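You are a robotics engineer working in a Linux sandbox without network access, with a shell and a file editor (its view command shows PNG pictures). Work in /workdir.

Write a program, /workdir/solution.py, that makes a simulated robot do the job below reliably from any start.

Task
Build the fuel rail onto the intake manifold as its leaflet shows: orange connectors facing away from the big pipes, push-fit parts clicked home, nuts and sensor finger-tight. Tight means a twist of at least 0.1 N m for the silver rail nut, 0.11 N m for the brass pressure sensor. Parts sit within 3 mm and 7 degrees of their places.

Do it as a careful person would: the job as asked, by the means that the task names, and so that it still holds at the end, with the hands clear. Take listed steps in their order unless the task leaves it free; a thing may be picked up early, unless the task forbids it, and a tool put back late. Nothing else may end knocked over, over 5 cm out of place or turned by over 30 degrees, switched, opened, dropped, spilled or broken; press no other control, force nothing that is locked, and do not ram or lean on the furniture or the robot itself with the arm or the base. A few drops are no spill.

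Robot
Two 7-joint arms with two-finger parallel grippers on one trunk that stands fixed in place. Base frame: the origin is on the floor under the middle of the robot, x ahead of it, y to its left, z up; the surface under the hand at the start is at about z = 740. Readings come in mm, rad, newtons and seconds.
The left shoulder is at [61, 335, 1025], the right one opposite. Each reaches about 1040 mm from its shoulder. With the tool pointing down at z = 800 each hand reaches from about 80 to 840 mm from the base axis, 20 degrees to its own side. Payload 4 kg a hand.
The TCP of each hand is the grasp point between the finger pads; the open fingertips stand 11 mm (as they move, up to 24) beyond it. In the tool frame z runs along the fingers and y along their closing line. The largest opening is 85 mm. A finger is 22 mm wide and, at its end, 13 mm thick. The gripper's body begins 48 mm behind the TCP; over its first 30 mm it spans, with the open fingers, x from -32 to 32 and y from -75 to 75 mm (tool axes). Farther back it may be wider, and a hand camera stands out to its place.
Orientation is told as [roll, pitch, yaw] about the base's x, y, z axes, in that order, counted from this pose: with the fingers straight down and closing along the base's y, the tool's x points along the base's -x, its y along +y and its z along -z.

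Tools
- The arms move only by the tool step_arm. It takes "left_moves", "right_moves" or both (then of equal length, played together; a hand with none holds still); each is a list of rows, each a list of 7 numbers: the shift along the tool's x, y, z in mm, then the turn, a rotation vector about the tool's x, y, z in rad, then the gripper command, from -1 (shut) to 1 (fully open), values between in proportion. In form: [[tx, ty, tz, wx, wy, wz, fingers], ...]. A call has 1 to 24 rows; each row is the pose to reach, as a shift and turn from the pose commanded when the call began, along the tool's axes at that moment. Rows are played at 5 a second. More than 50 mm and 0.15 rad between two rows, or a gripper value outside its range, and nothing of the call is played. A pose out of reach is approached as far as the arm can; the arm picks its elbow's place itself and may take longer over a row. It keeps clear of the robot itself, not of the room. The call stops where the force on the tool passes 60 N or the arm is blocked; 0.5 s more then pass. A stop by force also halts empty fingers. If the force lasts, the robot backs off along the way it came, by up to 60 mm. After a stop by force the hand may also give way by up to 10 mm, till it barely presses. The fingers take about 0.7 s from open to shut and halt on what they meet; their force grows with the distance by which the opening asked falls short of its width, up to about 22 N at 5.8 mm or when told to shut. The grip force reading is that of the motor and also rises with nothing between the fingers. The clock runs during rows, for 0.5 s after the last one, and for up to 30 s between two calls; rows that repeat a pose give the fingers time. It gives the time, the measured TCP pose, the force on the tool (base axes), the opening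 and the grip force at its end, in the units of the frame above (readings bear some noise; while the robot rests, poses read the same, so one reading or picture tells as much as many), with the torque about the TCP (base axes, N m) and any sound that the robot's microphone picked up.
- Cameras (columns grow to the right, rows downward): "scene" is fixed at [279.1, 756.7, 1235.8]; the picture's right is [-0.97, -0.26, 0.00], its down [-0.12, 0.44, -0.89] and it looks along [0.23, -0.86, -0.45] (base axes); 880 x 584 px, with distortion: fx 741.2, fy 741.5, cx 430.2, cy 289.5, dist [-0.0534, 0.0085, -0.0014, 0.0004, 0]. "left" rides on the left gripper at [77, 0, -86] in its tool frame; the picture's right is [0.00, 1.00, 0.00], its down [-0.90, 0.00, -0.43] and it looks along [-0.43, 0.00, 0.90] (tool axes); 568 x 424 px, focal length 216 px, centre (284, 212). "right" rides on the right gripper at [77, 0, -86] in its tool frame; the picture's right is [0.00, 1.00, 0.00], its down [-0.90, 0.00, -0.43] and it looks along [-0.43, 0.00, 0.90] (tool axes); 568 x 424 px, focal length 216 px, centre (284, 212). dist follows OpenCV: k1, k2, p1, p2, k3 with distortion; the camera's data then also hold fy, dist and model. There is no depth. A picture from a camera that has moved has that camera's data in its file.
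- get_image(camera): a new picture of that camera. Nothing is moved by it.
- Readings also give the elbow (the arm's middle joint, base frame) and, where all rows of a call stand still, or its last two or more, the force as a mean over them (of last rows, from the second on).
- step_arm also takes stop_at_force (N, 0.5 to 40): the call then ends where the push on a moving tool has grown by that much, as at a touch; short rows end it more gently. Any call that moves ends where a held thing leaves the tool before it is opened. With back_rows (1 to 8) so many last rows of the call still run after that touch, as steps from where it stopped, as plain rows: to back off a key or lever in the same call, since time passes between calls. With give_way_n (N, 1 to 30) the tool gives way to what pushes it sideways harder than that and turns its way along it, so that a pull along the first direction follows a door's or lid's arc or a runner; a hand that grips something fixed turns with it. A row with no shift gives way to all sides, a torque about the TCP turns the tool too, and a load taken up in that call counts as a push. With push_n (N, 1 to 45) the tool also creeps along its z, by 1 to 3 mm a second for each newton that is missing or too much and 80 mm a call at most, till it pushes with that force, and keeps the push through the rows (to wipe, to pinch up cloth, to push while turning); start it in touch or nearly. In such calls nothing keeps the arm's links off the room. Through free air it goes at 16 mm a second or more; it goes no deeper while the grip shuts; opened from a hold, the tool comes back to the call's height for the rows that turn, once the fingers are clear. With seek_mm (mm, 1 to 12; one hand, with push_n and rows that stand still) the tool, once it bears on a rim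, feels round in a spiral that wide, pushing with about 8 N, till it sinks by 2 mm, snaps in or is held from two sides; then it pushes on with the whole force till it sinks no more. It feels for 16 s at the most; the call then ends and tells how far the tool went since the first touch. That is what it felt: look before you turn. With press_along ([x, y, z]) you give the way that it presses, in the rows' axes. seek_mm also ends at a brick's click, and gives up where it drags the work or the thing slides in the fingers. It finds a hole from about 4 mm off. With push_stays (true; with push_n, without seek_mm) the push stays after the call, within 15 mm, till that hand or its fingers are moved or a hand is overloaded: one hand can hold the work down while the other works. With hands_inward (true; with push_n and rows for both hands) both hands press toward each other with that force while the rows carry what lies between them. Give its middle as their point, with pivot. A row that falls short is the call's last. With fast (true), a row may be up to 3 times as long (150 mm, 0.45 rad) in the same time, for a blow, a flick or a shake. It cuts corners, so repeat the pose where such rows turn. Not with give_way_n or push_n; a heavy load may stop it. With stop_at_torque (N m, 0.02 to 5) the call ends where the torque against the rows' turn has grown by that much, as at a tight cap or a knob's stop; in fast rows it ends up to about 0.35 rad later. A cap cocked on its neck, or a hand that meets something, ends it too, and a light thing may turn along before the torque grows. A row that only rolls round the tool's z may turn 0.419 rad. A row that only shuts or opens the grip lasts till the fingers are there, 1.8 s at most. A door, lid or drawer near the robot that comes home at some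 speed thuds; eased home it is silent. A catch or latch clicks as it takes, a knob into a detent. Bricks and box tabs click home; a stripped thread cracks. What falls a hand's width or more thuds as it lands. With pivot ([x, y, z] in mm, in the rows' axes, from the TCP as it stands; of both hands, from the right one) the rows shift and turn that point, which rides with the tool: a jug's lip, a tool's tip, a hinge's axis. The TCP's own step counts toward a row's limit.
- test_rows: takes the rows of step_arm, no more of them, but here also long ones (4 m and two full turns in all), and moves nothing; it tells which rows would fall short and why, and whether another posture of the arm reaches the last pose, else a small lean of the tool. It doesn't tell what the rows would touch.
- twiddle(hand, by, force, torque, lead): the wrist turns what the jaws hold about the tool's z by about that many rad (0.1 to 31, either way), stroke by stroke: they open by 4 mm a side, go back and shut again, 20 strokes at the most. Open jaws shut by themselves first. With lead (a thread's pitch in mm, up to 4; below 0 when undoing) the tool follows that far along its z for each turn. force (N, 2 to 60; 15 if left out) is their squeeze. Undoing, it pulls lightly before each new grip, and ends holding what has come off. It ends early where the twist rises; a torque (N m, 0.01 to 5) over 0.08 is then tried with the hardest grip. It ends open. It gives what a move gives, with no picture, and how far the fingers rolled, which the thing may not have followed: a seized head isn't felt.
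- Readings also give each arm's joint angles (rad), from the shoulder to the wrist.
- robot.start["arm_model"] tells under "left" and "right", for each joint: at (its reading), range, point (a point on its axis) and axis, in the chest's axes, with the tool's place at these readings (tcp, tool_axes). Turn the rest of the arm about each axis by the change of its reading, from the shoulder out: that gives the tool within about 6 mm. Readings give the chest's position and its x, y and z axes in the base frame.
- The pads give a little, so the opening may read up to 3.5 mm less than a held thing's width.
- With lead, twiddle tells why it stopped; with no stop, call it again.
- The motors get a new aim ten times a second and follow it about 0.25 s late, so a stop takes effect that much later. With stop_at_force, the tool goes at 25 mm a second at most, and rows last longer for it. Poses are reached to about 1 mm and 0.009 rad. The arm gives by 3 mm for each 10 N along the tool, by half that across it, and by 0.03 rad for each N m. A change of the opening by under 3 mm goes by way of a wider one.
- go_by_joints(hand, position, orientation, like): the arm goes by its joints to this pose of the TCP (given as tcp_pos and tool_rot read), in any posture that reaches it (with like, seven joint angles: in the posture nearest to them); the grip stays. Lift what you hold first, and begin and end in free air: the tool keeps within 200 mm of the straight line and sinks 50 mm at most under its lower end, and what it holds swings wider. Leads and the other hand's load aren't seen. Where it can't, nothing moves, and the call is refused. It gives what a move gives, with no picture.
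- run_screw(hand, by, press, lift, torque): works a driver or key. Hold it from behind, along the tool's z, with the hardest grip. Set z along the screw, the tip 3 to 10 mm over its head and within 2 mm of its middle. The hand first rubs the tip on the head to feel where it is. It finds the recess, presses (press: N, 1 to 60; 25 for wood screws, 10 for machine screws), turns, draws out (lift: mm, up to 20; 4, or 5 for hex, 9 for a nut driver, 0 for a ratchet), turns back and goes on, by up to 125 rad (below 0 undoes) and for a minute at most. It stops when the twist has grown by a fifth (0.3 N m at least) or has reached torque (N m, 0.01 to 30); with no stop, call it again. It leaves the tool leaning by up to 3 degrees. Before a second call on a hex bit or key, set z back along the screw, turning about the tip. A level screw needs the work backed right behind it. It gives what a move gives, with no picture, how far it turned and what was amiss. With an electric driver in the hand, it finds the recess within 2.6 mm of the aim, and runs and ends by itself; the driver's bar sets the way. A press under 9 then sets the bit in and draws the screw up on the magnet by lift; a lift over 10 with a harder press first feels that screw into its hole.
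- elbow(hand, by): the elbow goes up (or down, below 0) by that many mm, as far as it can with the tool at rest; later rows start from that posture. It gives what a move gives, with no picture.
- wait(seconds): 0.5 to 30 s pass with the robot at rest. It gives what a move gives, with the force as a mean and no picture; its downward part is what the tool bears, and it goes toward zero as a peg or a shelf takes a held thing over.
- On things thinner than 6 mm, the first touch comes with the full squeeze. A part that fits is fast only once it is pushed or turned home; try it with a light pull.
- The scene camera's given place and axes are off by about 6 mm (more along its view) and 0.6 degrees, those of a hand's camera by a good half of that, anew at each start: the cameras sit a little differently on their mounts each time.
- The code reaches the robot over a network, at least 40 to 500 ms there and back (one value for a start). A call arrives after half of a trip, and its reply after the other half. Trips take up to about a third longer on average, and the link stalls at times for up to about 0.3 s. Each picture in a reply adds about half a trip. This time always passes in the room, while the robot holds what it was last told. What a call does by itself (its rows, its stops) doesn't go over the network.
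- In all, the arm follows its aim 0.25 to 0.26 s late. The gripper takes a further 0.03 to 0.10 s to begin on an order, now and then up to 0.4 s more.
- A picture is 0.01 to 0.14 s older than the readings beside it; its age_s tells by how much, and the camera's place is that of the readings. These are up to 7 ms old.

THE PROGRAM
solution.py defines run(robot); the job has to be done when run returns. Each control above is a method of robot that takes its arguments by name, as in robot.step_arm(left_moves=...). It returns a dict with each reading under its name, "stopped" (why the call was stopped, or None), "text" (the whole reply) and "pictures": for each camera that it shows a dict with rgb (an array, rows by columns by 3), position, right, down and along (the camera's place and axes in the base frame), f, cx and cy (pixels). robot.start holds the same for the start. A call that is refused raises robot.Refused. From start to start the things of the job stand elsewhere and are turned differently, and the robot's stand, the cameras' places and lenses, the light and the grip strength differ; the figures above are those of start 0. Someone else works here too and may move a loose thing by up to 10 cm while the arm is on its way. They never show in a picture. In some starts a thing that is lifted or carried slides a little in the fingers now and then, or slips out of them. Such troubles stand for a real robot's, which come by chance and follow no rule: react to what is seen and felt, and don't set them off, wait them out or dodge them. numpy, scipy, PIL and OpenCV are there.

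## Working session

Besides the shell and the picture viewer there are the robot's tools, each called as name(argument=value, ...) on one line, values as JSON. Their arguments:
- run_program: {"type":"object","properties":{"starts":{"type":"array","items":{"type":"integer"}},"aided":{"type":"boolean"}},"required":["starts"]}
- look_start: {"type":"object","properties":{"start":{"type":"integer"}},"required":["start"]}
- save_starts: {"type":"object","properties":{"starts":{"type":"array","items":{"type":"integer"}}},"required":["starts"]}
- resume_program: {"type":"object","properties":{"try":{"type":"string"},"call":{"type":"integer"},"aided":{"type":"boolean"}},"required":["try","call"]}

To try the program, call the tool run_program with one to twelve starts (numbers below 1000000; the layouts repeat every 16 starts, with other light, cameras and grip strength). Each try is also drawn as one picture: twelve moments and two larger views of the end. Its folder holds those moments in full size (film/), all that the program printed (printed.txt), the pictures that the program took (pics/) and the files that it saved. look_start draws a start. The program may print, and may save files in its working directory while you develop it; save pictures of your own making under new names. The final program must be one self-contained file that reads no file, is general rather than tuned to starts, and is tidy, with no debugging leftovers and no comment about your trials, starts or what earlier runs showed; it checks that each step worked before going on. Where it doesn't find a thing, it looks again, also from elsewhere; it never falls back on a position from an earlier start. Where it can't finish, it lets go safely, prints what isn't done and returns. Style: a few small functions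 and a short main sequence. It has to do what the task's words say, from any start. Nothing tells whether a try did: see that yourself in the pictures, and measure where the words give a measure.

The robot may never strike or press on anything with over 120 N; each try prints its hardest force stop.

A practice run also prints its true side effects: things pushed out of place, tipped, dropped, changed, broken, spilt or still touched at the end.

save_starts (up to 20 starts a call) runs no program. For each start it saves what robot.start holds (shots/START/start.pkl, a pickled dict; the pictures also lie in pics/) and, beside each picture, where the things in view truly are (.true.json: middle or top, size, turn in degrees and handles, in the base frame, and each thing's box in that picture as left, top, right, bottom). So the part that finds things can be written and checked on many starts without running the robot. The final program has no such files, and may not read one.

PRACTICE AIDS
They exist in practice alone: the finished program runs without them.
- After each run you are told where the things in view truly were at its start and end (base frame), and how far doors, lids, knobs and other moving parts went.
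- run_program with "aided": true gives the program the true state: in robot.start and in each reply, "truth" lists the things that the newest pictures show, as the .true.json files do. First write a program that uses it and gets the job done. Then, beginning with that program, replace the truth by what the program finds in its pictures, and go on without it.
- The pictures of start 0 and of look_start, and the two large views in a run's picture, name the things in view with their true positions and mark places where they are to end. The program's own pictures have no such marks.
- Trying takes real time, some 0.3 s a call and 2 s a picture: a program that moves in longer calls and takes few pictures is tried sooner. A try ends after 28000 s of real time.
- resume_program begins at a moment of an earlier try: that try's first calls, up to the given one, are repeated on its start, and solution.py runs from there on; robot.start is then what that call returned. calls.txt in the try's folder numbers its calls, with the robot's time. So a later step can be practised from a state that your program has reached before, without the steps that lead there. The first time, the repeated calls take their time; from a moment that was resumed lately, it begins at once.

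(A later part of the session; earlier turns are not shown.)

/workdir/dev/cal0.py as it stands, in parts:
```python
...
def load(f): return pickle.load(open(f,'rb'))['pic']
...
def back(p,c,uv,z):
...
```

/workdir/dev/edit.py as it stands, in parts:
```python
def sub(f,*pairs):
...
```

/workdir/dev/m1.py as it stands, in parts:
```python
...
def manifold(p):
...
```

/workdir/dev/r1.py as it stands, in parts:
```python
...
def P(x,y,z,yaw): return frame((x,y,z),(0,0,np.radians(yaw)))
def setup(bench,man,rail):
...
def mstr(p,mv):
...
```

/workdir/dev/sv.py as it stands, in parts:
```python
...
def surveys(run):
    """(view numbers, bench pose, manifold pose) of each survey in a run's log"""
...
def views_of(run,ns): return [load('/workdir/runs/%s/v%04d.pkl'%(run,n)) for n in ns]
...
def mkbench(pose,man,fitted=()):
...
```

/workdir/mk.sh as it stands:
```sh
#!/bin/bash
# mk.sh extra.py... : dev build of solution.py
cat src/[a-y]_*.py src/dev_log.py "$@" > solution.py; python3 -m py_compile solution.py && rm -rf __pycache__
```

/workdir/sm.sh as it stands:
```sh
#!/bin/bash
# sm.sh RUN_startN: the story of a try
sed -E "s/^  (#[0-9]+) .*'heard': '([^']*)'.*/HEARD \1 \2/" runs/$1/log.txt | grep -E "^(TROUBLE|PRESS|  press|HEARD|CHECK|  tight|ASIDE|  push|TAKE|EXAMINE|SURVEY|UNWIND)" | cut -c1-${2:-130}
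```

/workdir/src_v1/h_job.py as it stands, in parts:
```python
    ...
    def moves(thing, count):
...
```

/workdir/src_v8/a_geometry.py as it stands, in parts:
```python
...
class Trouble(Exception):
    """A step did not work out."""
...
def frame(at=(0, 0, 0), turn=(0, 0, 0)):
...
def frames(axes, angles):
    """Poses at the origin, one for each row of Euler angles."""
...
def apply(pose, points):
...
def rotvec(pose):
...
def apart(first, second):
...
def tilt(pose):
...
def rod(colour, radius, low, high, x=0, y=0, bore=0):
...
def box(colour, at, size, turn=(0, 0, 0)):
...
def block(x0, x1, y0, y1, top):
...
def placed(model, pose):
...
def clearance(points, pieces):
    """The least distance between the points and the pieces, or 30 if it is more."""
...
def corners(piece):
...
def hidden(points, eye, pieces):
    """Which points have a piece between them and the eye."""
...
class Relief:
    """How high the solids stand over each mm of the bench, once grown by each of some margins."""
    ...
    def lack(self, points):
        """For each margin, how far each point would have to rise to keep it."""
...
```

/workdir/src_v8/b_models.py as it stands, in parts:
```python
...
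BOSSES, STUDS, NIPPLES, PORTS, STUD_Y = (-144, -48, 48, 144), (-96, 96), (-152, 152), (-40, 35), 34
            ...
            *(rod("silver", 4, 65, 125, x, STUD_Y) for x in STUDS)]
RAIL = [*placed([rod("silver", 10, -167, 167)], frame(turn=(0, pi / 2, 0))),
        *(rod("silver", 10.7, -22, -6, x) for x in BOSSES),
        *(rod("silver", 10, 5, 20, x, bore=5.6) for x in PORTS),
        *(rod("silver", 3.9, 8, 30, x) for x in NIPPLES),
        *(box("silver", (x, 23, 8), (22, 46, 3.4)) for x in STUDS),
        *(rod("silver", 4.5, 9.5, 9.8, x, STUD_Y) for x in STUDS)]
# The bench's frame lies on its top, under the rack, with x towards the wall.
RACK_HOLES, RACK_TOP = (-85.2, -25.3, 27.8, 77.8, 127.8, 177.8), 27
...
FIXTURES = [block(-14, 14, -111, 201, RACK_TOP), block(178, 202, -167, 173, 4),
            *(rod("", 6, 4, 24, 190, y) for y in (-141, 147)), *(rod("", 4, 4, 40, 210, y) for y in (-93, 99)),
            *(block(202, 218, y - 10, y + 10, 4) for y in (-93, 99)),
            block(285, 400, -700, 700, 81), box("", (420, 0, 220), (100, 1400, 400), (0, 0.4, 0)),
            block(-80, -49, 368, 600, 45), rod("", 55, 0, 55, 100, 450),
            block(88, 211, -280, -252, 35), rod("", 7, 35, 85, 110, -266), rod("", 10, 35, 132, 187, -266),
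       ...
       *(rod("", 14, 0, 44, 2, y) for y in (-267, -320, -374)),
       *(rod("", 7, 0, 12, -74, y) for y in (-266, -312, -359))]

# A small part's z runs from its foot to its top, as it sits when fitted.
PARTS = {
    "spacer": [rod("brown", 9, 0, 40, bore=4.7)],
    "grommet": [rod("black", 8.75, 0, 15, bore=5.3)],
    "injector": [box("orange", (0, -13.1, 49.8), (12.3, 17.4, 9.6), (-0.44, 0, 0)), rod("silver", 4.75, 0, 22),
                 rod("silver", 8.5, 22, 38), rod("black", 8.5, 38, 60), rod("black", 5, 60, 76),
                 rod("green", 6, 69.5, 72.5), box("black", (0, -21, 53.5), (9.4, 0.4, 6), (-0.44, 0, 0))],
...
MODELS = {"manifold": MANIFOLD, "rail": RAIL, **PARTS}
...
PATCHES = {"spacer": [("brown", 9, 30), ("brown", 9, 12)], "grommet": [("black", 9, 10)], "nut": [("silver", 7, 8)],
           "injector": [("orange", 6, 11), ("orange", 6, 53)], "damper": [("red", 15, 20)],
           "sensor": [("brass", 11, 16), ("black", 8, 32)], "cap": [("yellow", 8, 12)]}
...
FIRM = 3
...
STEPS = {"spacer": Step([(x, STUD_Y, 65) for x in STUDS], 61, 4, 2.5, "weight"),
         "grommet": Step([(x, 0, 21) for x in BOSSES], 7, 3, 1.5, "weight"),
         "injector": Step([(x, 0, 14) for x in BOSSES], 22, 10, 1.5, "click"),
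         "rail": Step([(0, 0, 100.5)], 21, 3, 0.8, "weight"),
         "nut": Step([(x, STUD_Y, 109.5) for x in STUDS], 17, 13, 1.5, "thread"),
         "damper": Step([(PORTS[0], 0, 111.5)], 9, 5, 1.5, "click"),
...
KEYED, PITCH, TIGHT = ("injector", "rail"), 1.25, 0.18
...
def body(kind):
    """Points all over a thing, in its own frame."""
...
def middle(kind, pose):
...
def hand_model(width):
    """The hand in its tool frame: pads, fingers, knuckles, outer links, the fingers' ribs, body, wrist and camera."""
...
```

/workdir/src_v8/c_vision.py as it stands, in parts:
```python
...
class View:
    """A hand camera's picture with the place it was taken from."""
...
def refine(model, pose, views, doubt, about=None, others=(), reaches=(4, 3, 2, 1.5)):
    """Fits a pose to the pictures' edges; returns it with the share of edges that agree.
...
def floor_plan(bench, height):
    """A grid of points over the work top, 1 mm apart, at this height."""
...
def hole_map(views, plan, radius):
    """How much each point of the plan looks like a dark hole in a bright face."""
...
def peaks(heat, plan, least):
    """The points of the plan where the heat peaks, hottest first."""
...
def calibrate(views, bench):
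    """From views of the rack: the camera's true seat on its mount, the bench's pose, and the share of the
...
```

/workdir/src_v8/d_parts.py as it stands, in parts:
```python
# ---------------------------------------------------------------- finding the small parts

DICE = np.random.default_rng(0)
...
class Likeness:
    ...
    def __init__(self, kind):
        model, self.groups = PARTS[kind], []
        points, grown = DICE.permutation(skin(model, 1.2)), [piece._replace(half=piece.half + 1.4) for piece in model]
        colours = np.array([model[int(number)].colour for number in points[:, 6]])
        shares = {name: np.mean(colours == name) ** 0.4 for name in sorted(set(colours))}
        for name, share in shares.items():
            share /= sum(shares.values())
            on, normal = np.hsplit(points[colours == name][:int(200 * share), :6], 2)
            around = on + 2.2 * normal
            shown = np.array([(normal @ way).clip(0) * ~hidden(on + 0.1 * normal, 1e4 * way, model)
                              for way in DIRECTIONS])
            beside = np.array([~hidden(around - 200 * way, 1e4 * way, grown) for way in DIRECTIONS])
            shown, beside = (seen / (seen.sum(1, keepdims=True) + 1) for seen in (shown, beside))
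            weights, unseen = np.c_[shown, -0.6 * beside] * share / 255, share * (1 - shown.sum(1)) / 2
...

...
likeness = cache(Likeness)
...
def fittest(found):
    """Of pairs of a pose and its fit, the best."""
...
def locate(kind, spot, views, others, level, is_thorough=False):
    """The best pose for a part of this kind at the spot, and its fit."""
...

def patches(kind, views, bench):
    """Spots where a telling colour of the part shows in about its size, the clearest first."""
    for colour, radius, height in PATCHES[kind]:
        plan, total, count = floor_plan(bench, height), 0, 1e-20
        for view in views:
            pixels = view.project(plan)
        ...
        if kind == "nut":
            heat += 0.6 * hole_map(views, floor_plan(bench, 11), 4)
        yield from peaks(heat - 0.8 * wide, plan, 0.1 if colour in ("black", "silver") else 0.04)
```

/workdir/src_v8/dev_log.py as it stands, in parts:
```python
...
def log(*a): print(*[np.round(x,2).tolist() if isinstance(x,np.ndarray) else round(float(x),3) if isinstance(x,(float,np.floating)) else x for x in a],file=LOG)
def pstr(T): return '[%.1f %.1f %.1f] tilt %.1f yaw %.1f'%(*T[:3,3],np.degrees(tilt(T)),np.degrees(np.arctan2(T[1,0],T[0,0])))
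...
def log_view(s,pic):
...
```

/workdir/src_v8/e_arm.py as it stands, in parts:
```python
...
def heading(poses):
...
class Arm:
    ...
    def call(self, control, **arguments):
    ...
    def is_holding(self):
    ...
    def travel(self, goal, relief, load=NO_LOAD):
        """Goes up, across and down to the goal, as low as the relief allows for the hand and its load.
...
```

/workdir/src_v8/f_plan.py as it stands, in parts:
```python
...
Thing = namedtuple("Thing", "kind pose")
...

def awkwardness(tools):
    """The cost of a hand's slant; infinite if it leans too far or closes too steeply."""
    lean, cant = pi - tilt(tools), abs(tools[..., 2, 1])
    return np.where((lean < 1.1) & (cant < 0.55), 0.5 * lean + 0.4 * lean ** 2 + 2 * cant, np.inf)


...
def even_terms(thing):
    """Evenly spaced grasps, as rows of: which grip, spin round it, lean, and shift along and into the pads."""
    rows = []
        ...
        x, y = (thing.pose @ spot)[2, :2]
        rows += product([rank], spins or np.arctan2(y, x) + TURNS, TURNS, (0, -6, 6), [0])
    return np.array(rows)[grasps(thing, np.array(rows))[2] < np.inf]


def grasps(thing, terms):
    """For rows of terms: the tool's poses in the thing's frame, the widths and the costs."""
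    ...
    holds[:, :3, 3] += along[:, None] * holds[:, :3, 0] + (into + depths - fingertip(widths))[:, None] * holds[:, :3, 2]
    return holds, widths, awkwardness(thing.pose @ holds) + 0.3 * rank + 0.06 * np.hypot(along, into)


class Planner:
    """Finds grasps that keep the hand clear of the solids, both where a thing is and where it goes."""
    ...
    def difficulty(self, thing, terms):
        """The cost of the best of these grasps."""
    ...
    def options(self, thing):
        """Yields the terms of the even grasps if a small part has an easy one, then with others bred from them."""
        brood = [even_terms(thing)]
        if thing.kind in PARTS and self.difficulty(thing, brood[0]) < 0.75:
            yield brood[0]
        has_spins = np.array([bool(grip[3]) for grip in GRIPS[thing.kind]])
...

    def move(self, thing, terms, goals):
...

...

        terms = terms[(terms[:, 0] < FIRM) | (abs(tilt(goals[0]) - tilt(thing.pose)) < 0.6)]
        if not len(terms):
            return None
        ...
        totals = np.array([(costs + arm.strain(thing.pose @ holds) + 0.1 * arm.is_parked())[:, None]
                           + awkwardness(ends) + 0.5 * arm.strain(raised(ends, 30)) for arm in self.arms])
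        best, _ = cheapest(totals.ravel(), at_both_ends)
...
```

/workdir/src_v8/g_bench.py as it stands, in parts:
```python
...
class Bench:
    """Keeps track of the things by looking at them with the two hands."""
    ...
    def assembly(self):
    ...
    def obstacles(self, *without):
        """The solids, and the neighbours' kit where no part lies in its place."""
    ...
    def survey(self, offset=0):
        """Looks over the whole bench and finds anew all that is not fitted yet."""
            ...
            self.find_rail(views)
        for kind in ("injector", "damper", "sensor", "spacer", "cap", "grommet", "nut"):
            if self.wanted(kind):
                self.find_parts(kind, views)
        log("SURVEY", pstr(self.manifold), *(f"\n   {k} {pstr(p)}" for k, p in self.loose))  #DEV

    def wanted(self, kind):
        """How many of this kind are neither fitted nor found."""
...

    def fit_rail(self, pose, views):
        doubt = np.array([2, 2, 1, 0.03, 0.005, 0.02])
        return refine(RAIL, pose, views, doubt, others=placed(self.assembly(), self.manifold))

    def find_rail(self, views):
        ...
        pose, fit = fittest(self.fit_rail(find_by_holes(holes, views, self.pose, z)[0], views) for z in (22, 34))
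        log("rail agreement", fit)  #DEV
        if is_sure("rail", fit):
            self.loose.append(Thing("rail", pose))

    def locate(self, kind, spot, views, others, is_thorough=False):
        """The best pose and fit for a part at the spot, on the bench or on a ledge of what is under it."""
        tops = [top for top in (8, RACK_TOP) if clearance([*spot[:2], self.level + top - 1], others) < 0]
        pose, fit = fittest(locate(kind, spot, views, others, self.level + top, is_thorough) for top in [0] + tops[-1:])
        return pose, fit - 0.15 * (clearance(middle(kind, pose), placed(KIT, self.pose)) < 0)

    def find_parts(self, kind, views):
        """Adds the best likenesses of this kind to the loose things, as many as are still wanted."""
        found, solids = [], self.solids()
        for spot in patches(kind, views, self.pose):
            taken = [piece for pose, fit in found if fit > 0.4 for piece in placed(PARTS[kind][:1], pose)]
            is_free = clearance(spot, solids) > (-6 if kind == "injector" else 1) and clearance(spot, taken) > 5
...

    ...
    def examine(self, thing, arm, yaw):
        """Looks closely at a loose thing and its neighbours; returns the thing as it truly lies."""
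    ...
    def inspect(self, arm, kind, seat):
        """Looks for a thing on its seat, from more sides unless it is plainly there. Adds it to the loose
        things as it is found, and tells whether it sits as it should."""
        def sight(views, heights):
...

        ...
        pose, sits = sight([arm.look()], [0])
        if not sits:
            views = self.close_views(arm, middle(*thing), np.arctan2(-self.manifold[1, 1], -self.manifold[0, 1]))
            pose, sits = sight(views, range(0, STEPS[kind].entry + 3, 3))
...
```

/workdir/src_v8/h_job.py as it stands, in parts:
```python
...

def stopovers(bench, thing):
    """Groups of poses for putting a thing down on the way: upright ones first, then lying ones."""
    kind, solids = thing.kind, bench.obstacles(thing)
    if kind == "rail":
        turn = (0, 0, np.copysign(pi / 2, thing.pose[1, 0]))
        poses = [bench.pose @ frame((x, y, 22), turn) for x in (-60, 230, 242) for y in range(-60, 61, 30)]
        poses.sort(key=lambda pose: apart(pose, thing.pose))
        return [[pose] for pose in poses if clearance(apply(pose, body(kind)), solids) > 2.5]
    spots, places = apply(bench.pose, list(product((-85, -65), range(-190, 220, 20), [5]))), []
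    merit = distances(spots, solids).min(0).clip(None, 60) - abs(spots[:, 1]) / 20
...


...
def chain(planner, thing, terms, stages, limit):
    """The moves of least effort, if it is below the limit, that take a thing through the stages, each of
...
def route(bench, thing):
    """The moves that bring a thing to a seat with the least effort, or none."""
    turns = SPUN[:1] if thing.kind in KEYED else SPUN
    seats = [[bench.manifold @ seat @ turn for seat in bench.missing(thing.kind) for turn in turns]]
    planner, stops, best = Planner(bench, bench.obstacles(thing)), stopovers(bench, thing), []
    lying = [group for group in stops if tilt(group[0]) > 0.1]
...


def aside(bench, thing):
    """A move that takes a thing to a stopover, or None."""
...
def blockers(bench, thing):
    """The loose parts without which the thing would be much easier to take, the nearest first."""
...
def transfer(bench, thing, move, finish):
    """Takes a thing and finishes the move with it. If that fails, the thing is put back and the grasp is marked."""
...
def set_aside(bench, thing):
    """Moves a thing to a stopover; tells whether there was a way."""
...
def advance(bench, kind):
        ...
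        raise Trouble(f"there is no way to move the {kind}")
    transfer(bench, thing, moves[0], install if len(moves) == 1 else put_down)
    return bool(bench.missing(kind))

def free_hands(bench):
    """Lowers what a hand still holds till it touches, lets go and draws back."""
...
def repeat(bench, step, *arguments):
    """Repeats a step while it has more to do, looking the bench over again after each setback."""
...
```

```bash
cd /workdir; cat dev/edit.py; python3 - <<'E'
exec(open('dev/edit.py').read())
sub('b_models.py','''RAIL = [*placed([rod("silver", 10, -167, 167)], frame(turn=(0, pi / 2, 0))),
        *(rod("silver", 10.7, -22, -6, x) for x in BOSSES),
        *(rod("silver", 10, 5, 20, x, bore=5.6) for x in PORTS),
        *(rod("silver", 3.9, 8, 30, x) for x in NIPPLES),
        *(box("silver", (x, 23, 8), (22, 46, 3.4)) for x in STUDS),
        *(rod("silver", 4.5, 9.5, 9.8, x, STUD_Y) for x in STUDS)]
''','''RAIL = [*placed([rod("steel", 10, -167, 167)], frame(turn=(0, pi / 2, 0))),
        *(rod("steel", 10.7, -22, -6, x) for x in BOSSES),
        *(rod("steel", 10, 5, 20, x, bore=5.6) for x in PORTS),
        *(rod("steel", 3.9, 8, 30, x) for x in NIPPLES),
        *(box("steel", (x, 23, 8), (22, 46, 3.4)) for x in STUDS),
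        *(rod("steel", 4.5, 9.5, 9.8, x, STUD_Y) for x in STUDS)]
# The rolls at which a toppled rail rests: on its tabs, upside down and on its back. Let go at one of
# the second set, it comes to rest upright or on its tabs.
TOPPLED_ROLLS, RIGHTING_ROLLS = (-0.63, -2.69, pi / 2), (0, 0.4, -0.63, -1, -1.35)
''',
'''       *(rod("", 7, 0, 12, -74, y) for y in (-266, -312, -359))]
''','''       *(rod("", 7, 0, 12, -74, y) for y in (-266, -312, -359))]
# The pale strips round the mat.
BORDERS = [block(-400, -115, -700, 700, 1), block(275, 285, -700, 700, 1),
           block(-115, 275, 212, 240, 1), block(-115, 275, -235, -210, 1)]
''',
'7, 3, 1.5, "weight")','7, 3.7, 1.5, "weight")')
sub('d_parts.py','# ---------------------------------------------------------------- finding the small parts','# ---------------------------------------------------------------- things known by their colours',
'model, self.groups = PARTS[kind], []','model, self.groups = MODELS[kind], []',
'''def patches(kind, views, bench):
    """Spots where a telling colour of the part shows in about its size, the clearest first."""
    for colour, radius, height in PATCHES[kind]:
        plan, total, count = floor_plan(bench, height), 0, 1e-20
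''','''def patches(kind, views, floor):
    """Spots over the floor's points where a telling colour of the part shows in about its size, the
    clearest first."""
    for colour, radius, height in PATCHES[kind]:
        plan, total, count = floor + np.float32([0, 0, height]), 0, 1e-20
''','hole_map(views, floor_plan(bench, 11), 4)','hole_map(views, floor + np.float32([0, 0, 11]), 4)',
'''        yield from peaks(heat - 0.8 * wide, plan, 0.1 if colour in ("black", "silver") else 0.04)
''','''        yield from peaks(heat - 0.8 * wide, plan, 0.1 if colour in ("black", "silver") else 0.04)


def unexplained_silver(view, solids):
    """For each pixel: above 0 where it shows silver that none of the solids accounts for, below 0 where
    it shows none."""
    pixels = np.mgrid[2:view.rgb.shape[1]:4, 2:view.rgb.shape[0]:4].T
    ends = apply(view.pose, 900 * np.dstack([(pixels - view.centre) / view.focal, np.ones(pixels.shape[:2])]))
    known = hidden(ends.reshape(-1, 3), view.eye, [piece._replace(half=piece.half + 3) for piece in solids])
    most = np.float32(np.where(known, 40, 255)).reshape(pixels.shape[:2]).repeat(4, 0).repeat(4, 1)
    return view.clear * np.minimum(view.colours["silver"] * np.float32(1.5) - 127, most)


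def search_rail(views, bench, solids):
    """Poses for a rail that may lie any way up on the solids; each is the best of its sort by colour."""
    def lying(rows):
        poses = frames("ZYX", rows[:, 2:])
        poses[:, :2, 3] = rows[:, :2] + bench[:2, 3]
        points = some @ poses[:, :3, :3].transpose(0, 2, 1) + poses[:, None, :3, 3]
        poses[:, 2, 3] = np.sort(relief.lack(points.reshape(-1, 3)).reshape(len(rows), -1))[:, -6]
        return poses

    for view in views:
        view.colours["steel"] = unexplained_silver(view, solids + placed(BORDERS, bench))
    relief, some = Relief(solids, bench[2, 3], [0]), DICE.permutation(body("rail"))[:400]
    rows = DICE.uniform((-100, -150, -pi, 0, -pi), (280, 150, pi, 0, pi), (8000, 5))
    for size, kept in zip(np.geomspace(2, 0.1, 12), (100, 60, 40, *[30] * 6, 25, 20, 16)):
        rows = rows[np.argsort(-likeness("rail")(lying(rows), views))]
        sorts = np.c_[rows[:, :2], rows[:, 2::2] % (2 * pi)] // (50, 300, 0.8, 0.5)
        best = rows[np.sort(np.unique(sorts, axis=0, return_index=True)[1])[:kept]]
        steps = DICE.normal(0, size * np.array([8, 15, 0.1, 0.03, 0.4]), (30, *best.shape))
        steps *= DICE.random(steps.shape) < 0.6
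        steps[0], steps[1:6, :, 2], steps[1:6, :, 4] = 0, pi, DICE.uniform(-pi, pi, (5, len(best)))
        rows = (best + steps).reshape(-1, 5)
    return lying(best)
''')
sub('f_plan.py','''def awkwardness(tools):
    """The cost of a hand's slant; infinite if it leans too far or closes too steeply."""
    lean, cant = pi - tilt(tools), abs(tools[..., 2, 1])
    return np.where((lean < 1.1) & (cant < 0.55), 0.5 * lean + 0.4 * lean ** 2 + 2 * cant, np.inf)
''','''def is_toppled(thing):
    return thing.kind == "rail" and tilt(thing.pose) > 0.3


def awkwardness(tools, thing):
    """The cost of a hand's slant; infinite if it leans too far or closes too steeply for the thing."""
    lean, cant, most = pi - tilt(tools), abs(tools[..., 2, 1]), 0.8 if is_toppled(thing) else 0.55
    return np.where((lean < 1.1) & (cant < most), 0.5 * lean + 0.4 * lean ** 2 + 2 * cant, np.inf)
''','awkwardness(thing.pose @ holds)','awkwardness(thing.pose @ holds, thing)','awkwardness(ends) + 0.5','awkwardness(ends, thing) + 0.5',
'''    return np.array(rows)[grasps(thing, np.array(rows))[2] < np.inf]
''','''    rows = np.array(rows)
    if is_toppled(thing):
        rows = np.vstack([rows[rows[:, 3] == 0] + (0, spin, 0, 0, into) for spin in (-0.09, 0, 0.09) for into in (0, -5)])
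    return rows[grasps(thing, rows)[2] < np.inf]
''',
'''        """Yields the terms of the even grasps if a small part has an easy one, then with others bred from them."""
        brood = [even_terms(thing)]
        if thing.kind in PARTS and self.difficulty(thing, brood[0]) < 0.75:
''','''        """Yields the terms of the even grasps if they will do, then with others bred from them."""
        brood = [even_terms(thing)]
        if is_toppled(thing) or thing.kind in PARTS and self.difficulty(thing, brood[0]) < 0.75:
''',
'''        terms = terms[(terms[:, 0] < FIRM) | (abs(tilt(goals[0]) - tilt(thing.pose)) < 0.6)]
''','''        firm = FIRM if thing.kind in PARTS else 1
        terms = terms[(terms[:, 0] < firm) | (abs(tilt(goals[0]) - tilt(thing.pose)) < 0.6)]
''')
sub('g_bench.py','''    def fit_rail(self, pose, views):
        doubt = np.array([2, 2, 1, 0.03, 0.005, 0.02])
        return refine(RAIL, pose, views, doubt, others=placed(self.assembly(), self.manifold))
''','''    def fit_rail(self, pose, views, slack=1):
        doubt, others = slack * np.array([2, 2, 1, 0.03, 0.005, 0.02]), placed(self.assembly(), self.manifold)
        return refine(RAIL, pose, views, doubt, others=others, reaches=(6,) * (slack > 1) + (4, 3, 2, 1.5))
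''','''        log("rail agreement", fit)  #DEV
''','''        log("rail agreement", fit)  #DEV
        for guess in search_rail(views, self.pose, self.solids()) if fit < 0.55 else ():
            nearest = sorted(views, key=lambda view: norm(view.eye - guess[:3, 3]))[:5]
            pose, fit = fittest([(pose, fit), self.fit_rail(guess, nearest, 4)])
        log("rail search", fit)  #DEV
''','''        """The best pose and fit for a part at the spot, on the bench or on a ledge of what is under it."""
        tops = [top for top in (8, RACK_TOP) if clearance([*spot[:2], self.level + top - 1], others) < 0]
        pose, fit = fittest(locate(kind, spot, views, others, self.level + top, is_thorough) for top in [0] + tops[-1:])
''','''        """The best pose and fit for a part at the spot, on the bench or on top of what is under it."""
        tops = [top for piece in others if (top := corners(piece)[:, 2].max()) < spot[2] + 10
                and clearance([*spot[:2], top], [piece]) < 2]
        levels = {self.level, max(tops, default=self.level)}
        pose, fit = fittest(locate(kind, spot, views, others, level, is_thorough) for level in levels)
''','''    def find_parts(self, kind, views):
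        """Adds the best likenesses of this kind to the loose things, as many as are still wanted."""
        found, solids = [], self.solids()
        for spot in patches(kind, views, self.pose):
''','''    def find_parts(self, kind, views, is_raised):
        """Adds the best likenesses of this kind to the loose things, as many as are still wanted. They are
        sought at the bench's level or on top of the solids."""
        found, solids, floor = [], self.solids(), floor_plan(self.pose, 0)
        if is_raised:
            floor[..., 2] += Relief(solids, self.level, [3]).lack(floor.reshape(-1, 3)).reshape(floor.shape[:2]) - 3
        for spot in patches(kind, views, floor):
''','''        for kind in ("injector", "damper", "sensor", "spacer", "cap", "grommet", "nut"):
            if self.wanted(kind):
                self.find_parts(kind, views)
''','''        kinds = ("injector", "damper", "sensor", "spacer", "cap", "grommet", "nut")
        for is_raised, kind in product((False, True), kinds):
            if self.wanted(kind):
                self.find_parts(kind, views, is_raised)
''','''        if not sits:
            views =''','''        if not sits or kind == "injector":
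            views =''','''"""Looks for a thing on its seat, from more sides unless it is plainly there. Adds it to the loose
        things as it is found, and tells whether it sits as it should."""''','''"""Looks for a thing on its seat, from more sides for an injector's turn or if it is not plainly there.
        Adds it to the loose things as it is found, and tells whether it sits as it should."""''')
sub('h_job.py','''def stopovers(bench, thing):
    """Groups of poses for putting a thing down on the way: upright ones first, then lying ones."""
    kind, solids = thing.kind, bench.obstacles(thing)
    if kind == "rail":
        turn = (0, 0, np.copysign(pi / 2, thing.pose[1, 0]))
        poses = [bench.pose @ frame((x, y, 22), turn) for x in (-60, 230, 242) for y in range(-60, 61, 30)]
        poses.sort(key=lambda pose: apart(pose, thing.pose))
        return [[pose] for pose in poses if clearance(apply(pose, body(kind)), solids) > 2.5]
''','''def rail_places(bench, thing, roll):
    """Free places along the bench for the rail at this roll, the nearest first; a toppled one may turn round."""
    yaws = np.copysign(pi / 2, thing.pose[1, 0]) * np.array([1, -1][:1 + is_toppled(thing)])
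    turns, solids = frames("ZX", [(yaw, roll) for yaw in yaws]), bench.obstacles(thing)
    height = -apply(turns[0], body("rail"))[:, 2].min()
    spots = product((-60, 230, 242), range(-60, 61, 30), [height])
    poses = sorted((bench.pose @ frame(spot) @ turn for spot in spots for turn in turns),
                   key=lambda pose: apart(pose, thing.pose))
    return [pose for pose in poses if clearance(apply(pose, body("rail")), solids) > 2.5]


def stopovers(bench, thing):
    """Groups of poses for putting a thing down on the way: upright ones first, then lying ones."""
    kind, solids = thing.kind, bench.obstacles(thing)
    if kind == "rail":
        return [[pose] for pose in rail_places(bench, thing, 0)]
''','''def aside(bench, thing):''','''def righting(bench, thing):
    """The moves that bring a toppled rail nearer to upright, if need be by way of a roomier place; or none."""
    planner = Planner(bench, bench.obstacles(thing))
    rolls = RIGHTING_ROLLS if tilt(thing.pose) > 1.75 else RIGHTING_ROLLS[:2]
    better = [places for roll in rolls if (places := rail_places(bench, thing, roll))]
    roomier = [[pose] for roll in TOPPLED_ROLLS for pose in rail_places(bench, thing, roll)]
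    plans = (chain(planner, thing, terms, stages, np.inf)
             for terms in planner.options(thing) for stages in ([better], [roomier, better]))
    return next(filter(None, plans), [])


def aside(bench, thing):''',
'''    """The moves that bring a thing to a seat with the least effort, or none."""
''','''    """The moves that bring a thing to a seat with the least effort, or none."""
    if is_toppled(thing):
        return righting(bench, thing)
''','''    transfer(bench, thing, moves[0], install if len(moves) == 1 else put_down)
''','''    transfer(bench, thing, moves[0], put_down if moves[1:] or is_toppled(thing) else install)
    if is_toppled(Thing(kind, moves[0].goal)):
        bench.survey()
''')
E
cat dev/r1.py
```

```text
def sub(f,*pairs):
    s=open('/workdir/src/'+f).read()
    for a,b in zip(pairs[::2],pairs[1::2]):
        assert s.count(a)==1,(f,a,s.count(a)); s=s.replace(a,b)
    open('/workdir/src/'+f,'w').write(s)
def between(f,a,b):
    s=open('/workdir/src/'+f).read(); i=s.index(a); return s[i:s.index(b,i)] if b else s[i:]
exec(open('/workdir/dev/lib.py').read())
def log_reply(*a): pass
class R: start={f'{s}_{k}':v for s in('left','right') for k,v in dict(tcp_pos=(400,0,1000),tool_rot=(0,0,0),gripper_width=85,**{'joint angles':[0]*7}).items()}
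def P(x,y,z,yaw): return frame((x,y,z),(0,0,np.radians(yaw)))
def setup(bench,man,rail):
    B=Bench(R); B.pose=bench; B.manifold=man
    B.fitted=[Thing(k,frame(p)) for k in('spacer','grommet','injector') for p in STEPS[k].seats]
    B.loose=[Thing('rail',rail)]; return B
def mstr(p,mv):
    a,b=p@mv.hold,mv.goal@mv.hold
    return '%s%d %.0f>%.0f T%.1f x%.0f -> %s'%(mv.arm.side[0],mv.width,180-np.degrees(tilt(a)),180-np.degrees(tilt(b)),mv.tightness,mv.hold[0,3],pstr(mv.goal))
if __name__=='__main__':
    B=setup(P(435.5,0,739.5,0),P(520.5,-29.4,740,-87.3),P(688.5,-61.4,761.3,98))
    th=B.loose[0]; solids=B.obstacles(th)
    print('clear now',clearance(apply(th.pose,body('rail')),solids))
    for pull in (15,25,35,45): print(pull,clearance(apply(frame((-pull,0,0))@th.pose,body('rail')),solids))
    pl=Planner(B,solids)
    for terms in pl.options(th):
        for rank in range(3):
            t=terms[terms[:,0]==rank]; print(rank,len(t),pl.difficulty(th,t))
    print([mstr(th.pose,m) for m in route(B,th)])
```

```bash
cd /workdir; cat > dev/f4.py <<'E'
exec(open('/workdir/dev/sv.py').read())
run=sys.argv[1]
for k in map(int,sys.argv[3:]):
    ns,bench,man=surveys(run)[k]; vs=views_of(run,ns); t0=time.time()
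    B=mkbench(bench,man,[x for x in sys.argv[2].split(',') if x in STEPS])
    if 'g3' in sys.argv[2]: B.fitted+=[Thing('grommet',frame(p)) for p in STEPS['grommet'].seats[1:]]
    B.set_fingers=lambda *a:None; it=iter([vs,[]]); B.look_from=lambda *a:next(it)
    B.survey(); print('%.0f s'%(time.time()-t0))
E
(python3 dev/f4.py 028_start88 spacer,g3 -1 -2 > /tmp/a.txt 2>&1 &); python3 dev/f4.py 028_start79 spacer,grommet,injector -1;  python3 dev/f4.py 020_start2 spacer -1 | head -5; sleep 20; cat /tmp/a.txt
```

```text
manifold agreement 0.687
rail agreement 0.232
rail search 0.656
  found damper 0.566
  found sensor 0.431
  found cap 0.833
  found cap 0.797
  found nut 0.756
  found nut 0.746
SURVEY [519.7 -29.0 740.0] tilt 0.1 yaw -87.3 
   rail [687.4 -27.8 762.9] tilt 36.1 yaw 90.1 
   damper [356.6 -233.7 739.3] tilt 0.0 yaw 141.7 
   sensor [375.4 -126.4 739.3] tilt 0.0 yaw -172.6 
   cap [459.5 -171.6 739.5] tilt 0.0 yaw 13.2 
   cap [493.8 -265.2 739.2] tilt 0.0 yaw -179.2 
   nut [463.2 -131.6 739.6] tilt 0.0 yaw 2.4 
   nut [351.3 -58.6 739.5] tilt 0.0 yaw 36.9
39 s
manifold agreement 0.657
rail agreement 0.152
rail search 0.586
  found injector 0.641
  found injector 0.612
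manifold agreement 0.714
rail agreement 0.668
rail search 0.668
  found injector 0.608
  found injector 0.583
  found injector 0.571
  found injector 0.516
  found damper 0.42
  found sensor 0.483
  found cap 0.674
  found cap 0.611
  found nut 0.793
  found nut 0.541
  found grommet 0.401
SURVEY [517.2 53.0 739.6] tilt 0.0 yaw 91.7 
   rail [575.2 102.4 773.4] tilt 0.5 yaw -90.0 
   injector [360.6 165.9 748.4] tilt 89.8 yaw -101.3 
   injector [306.9 113.0 748.5] tilt 89.4 yaw -98.1 
   injector [361.4 367.7 747.4] tilt 89.4 yaw 11.3 
   injector [269.2 328.4 747.3] tilt 89.1 yaw 63.0 
   damper [403.5 225.8 753.0] tilt 80.2 yaw -5.0 
   sensor [266.7 53.3 740.1] tilt 0.0 yaw -120.3 
   cap [296.4 -19.5 740.0] tilt 0.0 yaw 126.9 
   cap [342.3 -134.7 739.8] tilt 0.0 yaw -1.8 
   nut [301.4 -104.3 739.8] tilt 0.0 yaw 163.3 
   nut [657.6 5.3 739.9] tilt 0.0 yaw -110.3 
   grommet [399.8 61.1 775.4] tilt 90.0 yaw 153.4
46 s
manifold agreement 0.72
rail agreement 0.582
rail search 0.582
  found injector 0.622
  found injector 0.544
  found injector 0.54
  found injector 0.53
  found damper 0.322
  found sensor 0.573
  found cap 0.732
  found cap 0.699
  found grommet 0.414
  found nut 0.655
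  found nut 0.545
SURVEY [517.2 52.9 739.7] tilt 0.0 yaw 91.7 
   rail [575.3 102.4 773.6] tilt 0.1 yaw -90.0 
   injector [360.7 166.0 748.9] tilt 90.2 yaw -111.9 
   injector [361.1 367.3 747.4] tilt 89.2 yaw 19.2 
   injector [269.0 328.2 747.9] tilt 89.5 yaw 88.9 
   injector [307.0 112.9 748.3] tilt 88.9 yaw -104.4 
   damper [402.6 225.7 752.4] tilt 80.2 yaw -2.0 
   sensor [267.0 53.0 739.7] tilt 0.0 yaw 70.6 
   cap [342.3 -134.8 739.7] tilt 0.0 yaw 0.0 
   cap [296.3 -19.4 740.1] tilt 0.0 yaw 102.0 
   grommet [381.1 -280.7 740.0] tilt 0.0 yaw 88.6 
   nut [301.4 -104.3 739.8] tilt 0.0 yaw -175.4 
   nut [657.4 5.4 740.2] tilt 0.0 yaw 113.5
27 s
```

```bash
cd /workdir; cat > dev/r3.py <<'E'
exec(open('/workdir/dev/r1.py').read().split("if __name__")[0])
rng=np.random.default_rng(int(sys.argv[1])); n=0
roll=lambda p:np.degrees(np.arctan2(p[2,1],p[2,2]))
while n<int(sys.argv[2]):
    bench=P(rng.choice([335,385,435,485]),rng.choice([-50,0,50,100]),739.5,0)
    flip=rng.random()<.3
    man=bench@P((125 if flip else 85)+rng.uniform(-12,12),rng.uniform(-30,30),.5,(90 if flip else -90)+rng.uniform(-7,7))
    r=TOPPLED_ROLLS[n%3]; turn=frame(turn=(r,0,0)); h=-apply(turn,body('rail'))[:,2].min()
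    rail=bench@P(rng.uniform(160,275),rng.uniform(-60,60),h+rng.choice([0,4]),rng.choice([-90,90])+rng.uniform(-8,8))@turn
    B=setup(bench,man,rail); th=B.loose[0]
    if clearance(apply(rail,body('rail')),B.obstacles(th))<0 or clearance(apply(man,body('manifold')),placed(FIXTURES,bench))<0: continue
    n+=1; t0=time.time(); r=route(B,th); p=th.pose; out=[]
    for m in r: out.append(mstr(p,m._replace()).split(' ->')[0]+' -> '+pstr(inv(bench)@m.goal).split(' tilt')[0]+' roll %.0f yaw %.0f'%(roll(m.goal),np.degrees(np.arctan2(m.goal[1,0],m.goal[0,0])))); p=m.goal
    print(bench[:2,3],int(flip),pstr(inv(bench)@rail),'roll %.0f'%roll(rail),out or 'NONE','%.0fs'%(time.time()-t0),flush=True)
E
(timeout 500 python3 dev/r3.py 1 12 > /tmp/a.txt 2>&1 &); timeout 500 python3 dev/r3.py 2 12; sleep 5; cat /tmp/a.txt
```

```text
[385.   0.] 1 [249.2 -21.8 28.1] tilt 36.1 yaw 89.5 roll -36 ['r20 38>15 T0.2 x2 -> [-60.0 -30.0 22.0] roll 0 yaw 90'] 1s
[435.  50.] 1 [238.2 41.9 32.8] tilt 154.1 yaw 88.5 roll -154 ['l20 45>50 T0.2 x5 -> [242.0 30.0 43.5] roll -77 yaw -90'] 2s
[435. 100.] 0 [244.4 -52.9 14.7] tilt 90.0 yaw -92.8 roll 90 ['l20 25>42 T0.8 x-2 -> [242.0 0.0 24.4] roll 23 yaw 90'] 1s
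[485. 100.] 1 [238.4 29.8 28.1] tilt 36.1 yaw 96.7 roll -36 ['l20 30>6 T0.0 x-2 -> [-60.0 -60.0 22.0] roll 0 yaw 90'] 1s
[335. 100.] 0 [245.7 -57.0 28.8] tilt 154.1 yaw -87.5 roll -154 NONE 23s
[385. 100.] 1 [239.6 2.5 14.7] tilt 90.0 yaw -87.1 roll 90 ['l20 25>42 T0.0 x-2 -> [242.0 0.0 24.4] roll 23 yaw 90'] 1s
[335.  50.] 0 [257.3 -42.5 24.1] tilt 36.1 yaw 90.4 roll -36 ['r20 6>6 T0.2 x-40 -> [-60.0 -30.0 24.1] roll -36 yaw 90', 'l20 18>30 T0.0 x-6 -> [230.0 -30.0 22.0] roll 0 yaw -90'] 1s
[435. 100.] 0 [235.3 -15.6 28.8] tilt 154.1 yaw 92.9 roll -154 ['l20 38>44 T0.2 x2 -> [242.0 30.0 43.5] roll -77 yaw -90'] 1s
[485. 100.] 0 [261.0 15.9 14.7] tilt 90.0 yaw -90.0 roll 90 NONE 8s
[335.   0.] 0 [223.3 35.9 28.1] tilt 36.1 yaw -89.9 roll -36 ['l20 5>5 T0.0 x-2 -> [-60.0 30.0 24.1] roll -36 yaw -90', 'l20 18>30 T0.0 x2 -> [230.0 0.0 22.0] roll 0 yaw -90'] 1s
[335.   0.] 0 [234.2 7.7 28.8] tilt 154.1 yaw 85.9 roll -154 ['l20 38>44 T0.8 x-6 -> [242.0 -30.0 43.5] roll -77 yaw -90'] 1s
[435. 100.] 0 [230.1 33.2 10.7] tilt 90.0 yaw -86.3 roll 90 NONE 7s
[435. 100.] 1 [236.4 -40.7 24.1] tilt 36.1 yaw -91.0 roll -36 ['l20 10>10 T0.0 x-38 -> [-60.0 -30.0 24.1] roll -36 yaw -90', 'l20 10>26 T0.0 x-2 -> [230.0 30.0 22.0] roll 0 yaw -90'] 2s
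[335.  50.] 0 [226.6 -15.4 32.8] tilt 154.1 yaw -89.6 roll -154 ['l20 0>0 T0.2 x-2 -> [230.0 0.0 28.8] roll -154 yaw 90', 'l20 35>42 T0.4 x-2 -> [242.0 0.0 43.5] roll -77 yaw -90'] 2s
[485. -50.] 1 [242.8 -44.1 10.7] tilt 90.0 yaw -92.3 roll 90 NONE 6s
[485.  50.] 0 [246.5 -43.0 28.1] tilt 36.1 yaw 95.1 roll -36 ['l20 33>16 T0.4 x2 -> [-60.0 -60.0 22.0] roll 0 yaw 90'] 1s
[335. -50.] 1 [240.0 -44.4 32.8] tilt 154.1 yaw 92.5 roll -154 ['r20 48>46 T1.5 x-11 -> [-60.0 60.0 43.5] roll -77 yaw 90'] 2s
[385.   0.] 0 [232.2 22.0 10.7] tilt 90.0 yaw -88.5 roll 90 NONE 13s
[485.   0.] 0 [249.1 34.5 24.1] tilt 36.1 yaw 86.6 roll -36 ['r20 41>31 T1.5 x-11 -> [-60.0 60.0 22.0] roll 0 yaw 90'] 1s
[385. -50.] 0 [189.2 -32.7 32.8] tilt 154.1 yaw 96.5 roll -154 ['r20 0>0 T0.0 x-2 -> [230.0 0.0 28.8] roll -154 yaw 90', 'r20 35>42 T0.2 x-2 -> [242.0 0.0 43.5] roll -77 yaw -90'] 2s
[485. 100.] 1 [246.3 -44.2 10.7] tilt 90.0 yaw -91.1 roll 90 NONE 5s
[335.   0.] 1 [160.6 -15.0 28.1] tilt 36.1 yaw -87.1 roll -36 ['l20 18>30 T0.0 x-6 -> [230.0 -30.0 22.0] roll 0 yaw -90'] 1s
[435.   0.] 0 [258.1 -41.8 32.8] tilt 154.1 yaw -91.0 roll -154 NONE 15s
```

```bash
cd /workdir; python3 -c "
import json
d=json.load(open('shots/0/pics/000_scene.true.json'))
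print(d.keys())
for t in d['things']: print(t)
" | cut -c1-260
```

```text
dict_keys(['time_s', 'things'])
{'name': 'intake manifold', 'centre': [550.0, 1.0, 803.0], 'size': [368.0, 88.0, 126.0], 'yaw': -90.0, 'tilt': 0, 'foot_top_z': [740.0, 866.0], 'box': [285, 228, 440, 445]}
{'name': 'fuel rail', 'centre': [643.0, 3.0, 778.0], 'size': [336.0, 56.0, 52.0], 'yaw': -90.0, 'tilt': 0, 'foot_top_z': [752.0, 804.0], 'box': [245, 250, 367, 405]}
{'name': 'injector grommet', 'centre': [381.0, 195.0, 747.0], 'size': [18.0, 17.0, 15.0], 'yaw': 130.0, 'tilt': 0, 'foot_top_z': [740.0, 755.0], 'box': [466, 458, 485, 481]}
{'name': 'injector grommet', 'centre': [358.0, -10.0, 747.0], 'size': [18.0, 17.0, 15.0], 'yaw': -179.0, 'tilt': 0, 'foot_top_z': [740.0, 755.0], 'box': [521, 354, 536, 372]}
{'name': 'injector grommet', 'centre': [432.0, -204.0, 747.0], 'size': [18.0, 17.0, 15.0], 'yaw': 174.0, 'tilt': 0, 'foot_top_z': [740.0, 755.0], 'box': [490, 279, 503, 293]}
{'name': 'injector grommet', 'centre': [435.0, 254.0, 747.0], 'size': [18.0, 17.0, 15.0], 'yaw': 137.0, 'tilt': 0, 'foot_top_z': [740.0, 755.0], 'box': [395, 487, 414, 512]}
{'name': 'rail spacer', 'centre': [362.0, -83.0, 760.0], 'size': [18.0, 18.0, 40.0], 'yaw': -148.0, 'tilt': 0, 'foot_top_z': [740.0, 780.0], 'box': [526, 308, 542, 341]}
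{'name': 'rail spacer', 'centre': [480.0, -284.0, 760.0], 'size': [18.0, 18.0, 40.0], 'yaw': -66.0, 'tilt': 0, 'foot_top_z': [740.0, 780.0], 'box': [469, 239, 481, 267]}
{'name': 'brass pressure sensor', 'centre': [330.0, -221.0, 760.0], 'size': [22.0, 25.0, 41.0], 'yaw': 144.0, 'tilt': 0, 'foot_top_z': [740.0, 781.0], 'box': [559, 267, 577, 295]}
{'name': 'red pulse damper', 'centre': [368.0, 144.0, 757.0], 'size': [34.0, 34.0, 33.0], 'yaw': -89.0, 'tilt': 0, 'foot_top_z': [740.0, 773.0], 'box': [481, 413, 514, 448]}
{'name': 'fuel injector', 'centre': [360.0, 92.0, 748.0], 'size': [17.0, 32.0, 76.0], 'yaw': 178.0, 'tilt': 90, 'foot_top_z': [738.0, 758.0], 'box': [497, 390, 530, 437]}
{'name': 'fuel injector', 'centre': [495.0, 240.0, 748.0], 'size': [17.0, 32.0, 76.0], 'yaw': -167.0, 'tilt': 90, 'foot_top_z': [739.0, 758.0], 'box': [332, 449, 369, 510]}
{'name': 'fuel injector', 'centre': [322.0, 183.0, 748.0], 'size': [17.0, 32.0, 76.0], 'yaw': -150.0, 'tilt': 90, 'foot_top_z': [739.0, 758.0], 'box': [525, 443, 565, 501]}
{'name': 'fuel injector', 'centre': [699.0, 7.0, 748.0], 'size': [17.0, 32.0, 76.0], 'yaw': 0.0, 'tilt': 90, 'foot_top_z': [739.0, 758.0], 'box': [241, 314, 280, 348]}
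{'name': 'silver rail nut', 'centre': [381.0, -201.0, 745.0], 'size': [17.0, 17.0, 11.0], 'yaw': 9.0, 'tilt': 0, 'foot_top_z': [740.0, 751.0], 'box': [525, 287, 537, 299]}
{'name': 'yellow dust cap', 'centre': [478.0, -6.0, 749.0], 'size': [16.0, 16.0, 18.0], 'yaw': 65.0, 'tilt': 0, 'foot_top_z': [740.0, 758.0], 'box': [425, 341, 438, 359]}
```

```bash
cd /workdir; diff -rq src src_v8; wc -l src/*.py | tail -1; ls runs | tail -3; ls dev | tr '\n' ' '
```

```text
Files src/b_models.py and src_v8/b_models.py differ
Files src/d_parts.py and src_v8/d_parts.py differ
Files src/f_plan.py and src_v8/f_plan.py differ
Files src/g_bench.py and src_v8/g_bench.py differ
Files src/h_job.py and src_v8/h_job.py differ
 1658 total
028_start82
028_start88
028_start92
a19.py all7.sh arm.py b1.py b1.sh base.py big.pkl c3.py c4.py cachebig.py cal0.py cal1.py cal2.py edit.py f1.py f2.py f3.py f4.py found0.pkl found1.pkl found10.pkl found11.pkl found12.pkl found13.pkl found14.pkl found15.pkl found2.pkl found3.pkl found4.pkl found5.pkl found6.pkl found7.pkl found8.pkl found9.pkl geo.py h1.py h2.py lib.py m1.py m2.py m3.py mech.py n1.py n2.py ortho.py p1.py p2.py p3.py p4.py p5.py p6.py p7.py p8.py par.sh pecks.py q1.py q2.py q3.py q4.py q5.py q6.py r1.py r2.py r3.py slips.py sv.py t1.py t10.py t11.py t12.py t13.py t14.py t2.py t3.py t33.py t33b.py t4.py t5.py t6.py t60.py t7.py t8.py t9.py truth27.py v.py w0.pkl w1.pkl w10.pkl w11.pkl w12.pkl w13.pkl w14.pkl w15.pkl w2.pkl w3.pkl w4.pkl w5.pkl w6.pkl w7.pkl w8.pkl w9.pkl x0.py x1.py x2.py x3.py x4.py x5.py x6.py x7.py x_post.py x_probe.py x_rail.py y1.py y2.py y3.py 
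```

```bash
cd /workdir; cat > dev/x_drop.py <<'E'

# practice only: let things fall on purpose, to test the finding and the recovery
ARMED=[None]; TRUTH={}; NOW=[0]; RNG=[None]
_play,_note,_look,_survey=Arm.play,Arm.note,Arm.look,Bench.survey
def fall(self,poses,k):
    ARMED[0]=None; wide=self.width+8
    rows=[[*map(float,(*s[:3,3],*rotvec(s),(wide if i>=k else 0)/42.5-1))] for i,s in enumerate(inv(self.aim)@p for p in poses[:k+2])]
    self.opening=wide; self.note(self.call(self.robot.step_arm,**{f'{self.side}_moves':rows}))
    log('DROPPED',pstr(poses[k])); raise Trouble('let fall on purpose')
def play(self,poses,**options):
    if ARMED[0] is not None and self.is_holding() and not options and len(poses)>1:
        if ARMED[0]<len(poses): fall(self,poses,ARMED[0])
        ARMED[0]-=len(poses)
    return _play(self,poses,**options)
def note(self,reply,aim=None):
    NOW[0]=reply['t']; return _note(self,reply,aim)
def look(self):
    if ARMED[0] is not None and self.is_holding(): fall(self,[self.aim]*2,0)
    get=self.robot.get_image; reply=get(camera=self.side)
    for t in reply.get('truth') or (): TRUTH[(t['name'],*np.round(np.array(t['centre'])/3))]=t
    picture,self.heard=reply['pictures'][self.side],self.heard+str(reply.get('heard'))
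    log_view(self,picture)
    return View(picture,self.mount,placed(hand_model(self.width),self.pose))
NAMES={'fuel rail':'rail','injector grommet':'grommet','rail spacer':'spacer','brass pressure sensor':'sensor','red pulse damper':'damper','fuel injector':'injector','silver rail nut':'nut','yellow dust cap':'cap'}
def survey(self,offset=0):
    TRUTH.clear(); before=list(self.loose); _survey(self,offset)
    truth=[(NAMES[t['name']],t['centre'],t['tilt']) for t in TRUTH.values() if t['name'] in NAMES]
    known=self.loose+[Thing(k,self.manifold@p) for k,p in self.fitted]
    mid=lambda t:(lambda p:(p.min(0)+p.max(0))/2)(apply(t.pose,body(t.kind)))
    for k,c,tl in truth:
        if all(t.kind!=k or norm(mid(t)-c)>(12 if k in KEYED else 6) for t in known): log('MISSED',k,c,tl,apply(inv(self.pose),c).round())
    for t in self.loose:
        if t.kind not in('nut','cap') and all(t.kind!=k or norm(mid(t)-c)>12 for k,c,_ in truth): log('FALSE',t.kind,pstr(t.pose))
    pickle.dump(dict(pose=self.pose,man=self.manifold,loose=[tuple(t) for t in self.loose],before=[tuple(t) for t in before],fitted=[tuple(t) for t in self.fitted],truth=truth),open('s%04d.pkl'%(CALLS[0]-2),'wb'))
Arm.play,Arm.note,Arm.look,Bench.survey=play,note,look,survey
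def one_move(bench,thing):
    moves=route(bench,thing)
    if moves:
        thing=bench.examine(thing,moves[0].arm,heading(thing.pose@moves[0].hold)); moves=route(bench,thing)
    if (not moves or moves[0].tightness>0.5) and any(set_aside(bench,o) for o in blockers(bench,thing)): return
    if not moves: log('NOWAY',thing.kind,pstr(inv(bench.pose)@thing.pose)); STUCK.append(middle(*thing)); return
    transfer(bench,thing,moves[0],put_down if moves[1:] or is_toppled(thing) else install)
    if is_toppled(Thing(thing.kind,moves[0].goal)): bench.survey()
STUCK=[]
def drops(robot):
    rng=np.random.default_rng(int(abs(robot.start['left_tcp_pos'][0]*1000+robot.start['right_tcp_pos'][1]*10)))
    bench=Bench(robot); bench.calibrate(); repeat(bench,Bench.survey); fresh=[]; rights=0
    while NOW[0]<1450:
        ok=[t for t in bench.loose if all(norm(middle(*t)-s)>8 for s in STUCK)]
        rails=[t for t in ok if t.kind=='rail']; small=[t for t in ok if t.kind!='rail']
        hard=[t for t in fresh if any(t is o for o in ok) and t.kind!='rail' and clearance(middle(*t),bench.solids(*bench.loose))<22]
        if rails and is_toppled(rails[0]) and rights<5: thing=rails[0]; ARMED[0]=None; rights+=1
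        else:
            if hard: thing=hard[0]
            elif rails and not is_toppled(rails[0]) and rng.random()<.33: thing=rails[0]; rights=0
            else: thing=small[rng.integers(len(small))]
            ARMED[0]=int(rng.integers(0,26))
        log('CYCLE',thing.kind,pstr(inv(bench.pose)@thing.pose),ARMED[0],'hard' if hard else ''); fresh=[]; old=list(bench.loose)
        try: one_move(bench,thing)
        except Trouble as trouble:
            log('TROUBLE',trouble); ARMED[0]=None
            if 'purpose' in str(trouble): bench.failed_grasps=[]
            for k in (1,-1):
                try: free_hands(bench); bench.survey(25*k*(-1)**rng.integers(2)); break
                except Trouble as trouble: log('TROUBLE',trouble)
            fresh=[t for t in bench.loose if all(o.kind!=t.kind or norm(middle(*o)-middle(*t))>10 for o in old)]
            for t in fresh: log('LANDED',t.kind,pstr(inv(bench.pose)@t.pose),'roll %.0f'%np.degrees(np.arctan2(t.pose[2,1],t.pose[2,2])))
            log('WANTED',{k:bench.wanted(k) for k in STEPS if bench.wanted(k)})
    for arm in bench.arms:
        with suppress(Trouble): bench.travel(arm,arm.home)
def run(robot):
    try: drops(robot)
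    except Exception:
        import traceback; log('CRASH',traceback.format_exc())
E
./mk.sh dev/x_drop.py; cp -r src src_v9a; sed -i 's/SURVEY|UNWIND)/SURVEY|UNWIND|CYCLE|DROPPED|MISSED|FALSE|NOWAY|LANDED|WANTED|CRASH)/' sm.sh
```

```text
(no output)
```

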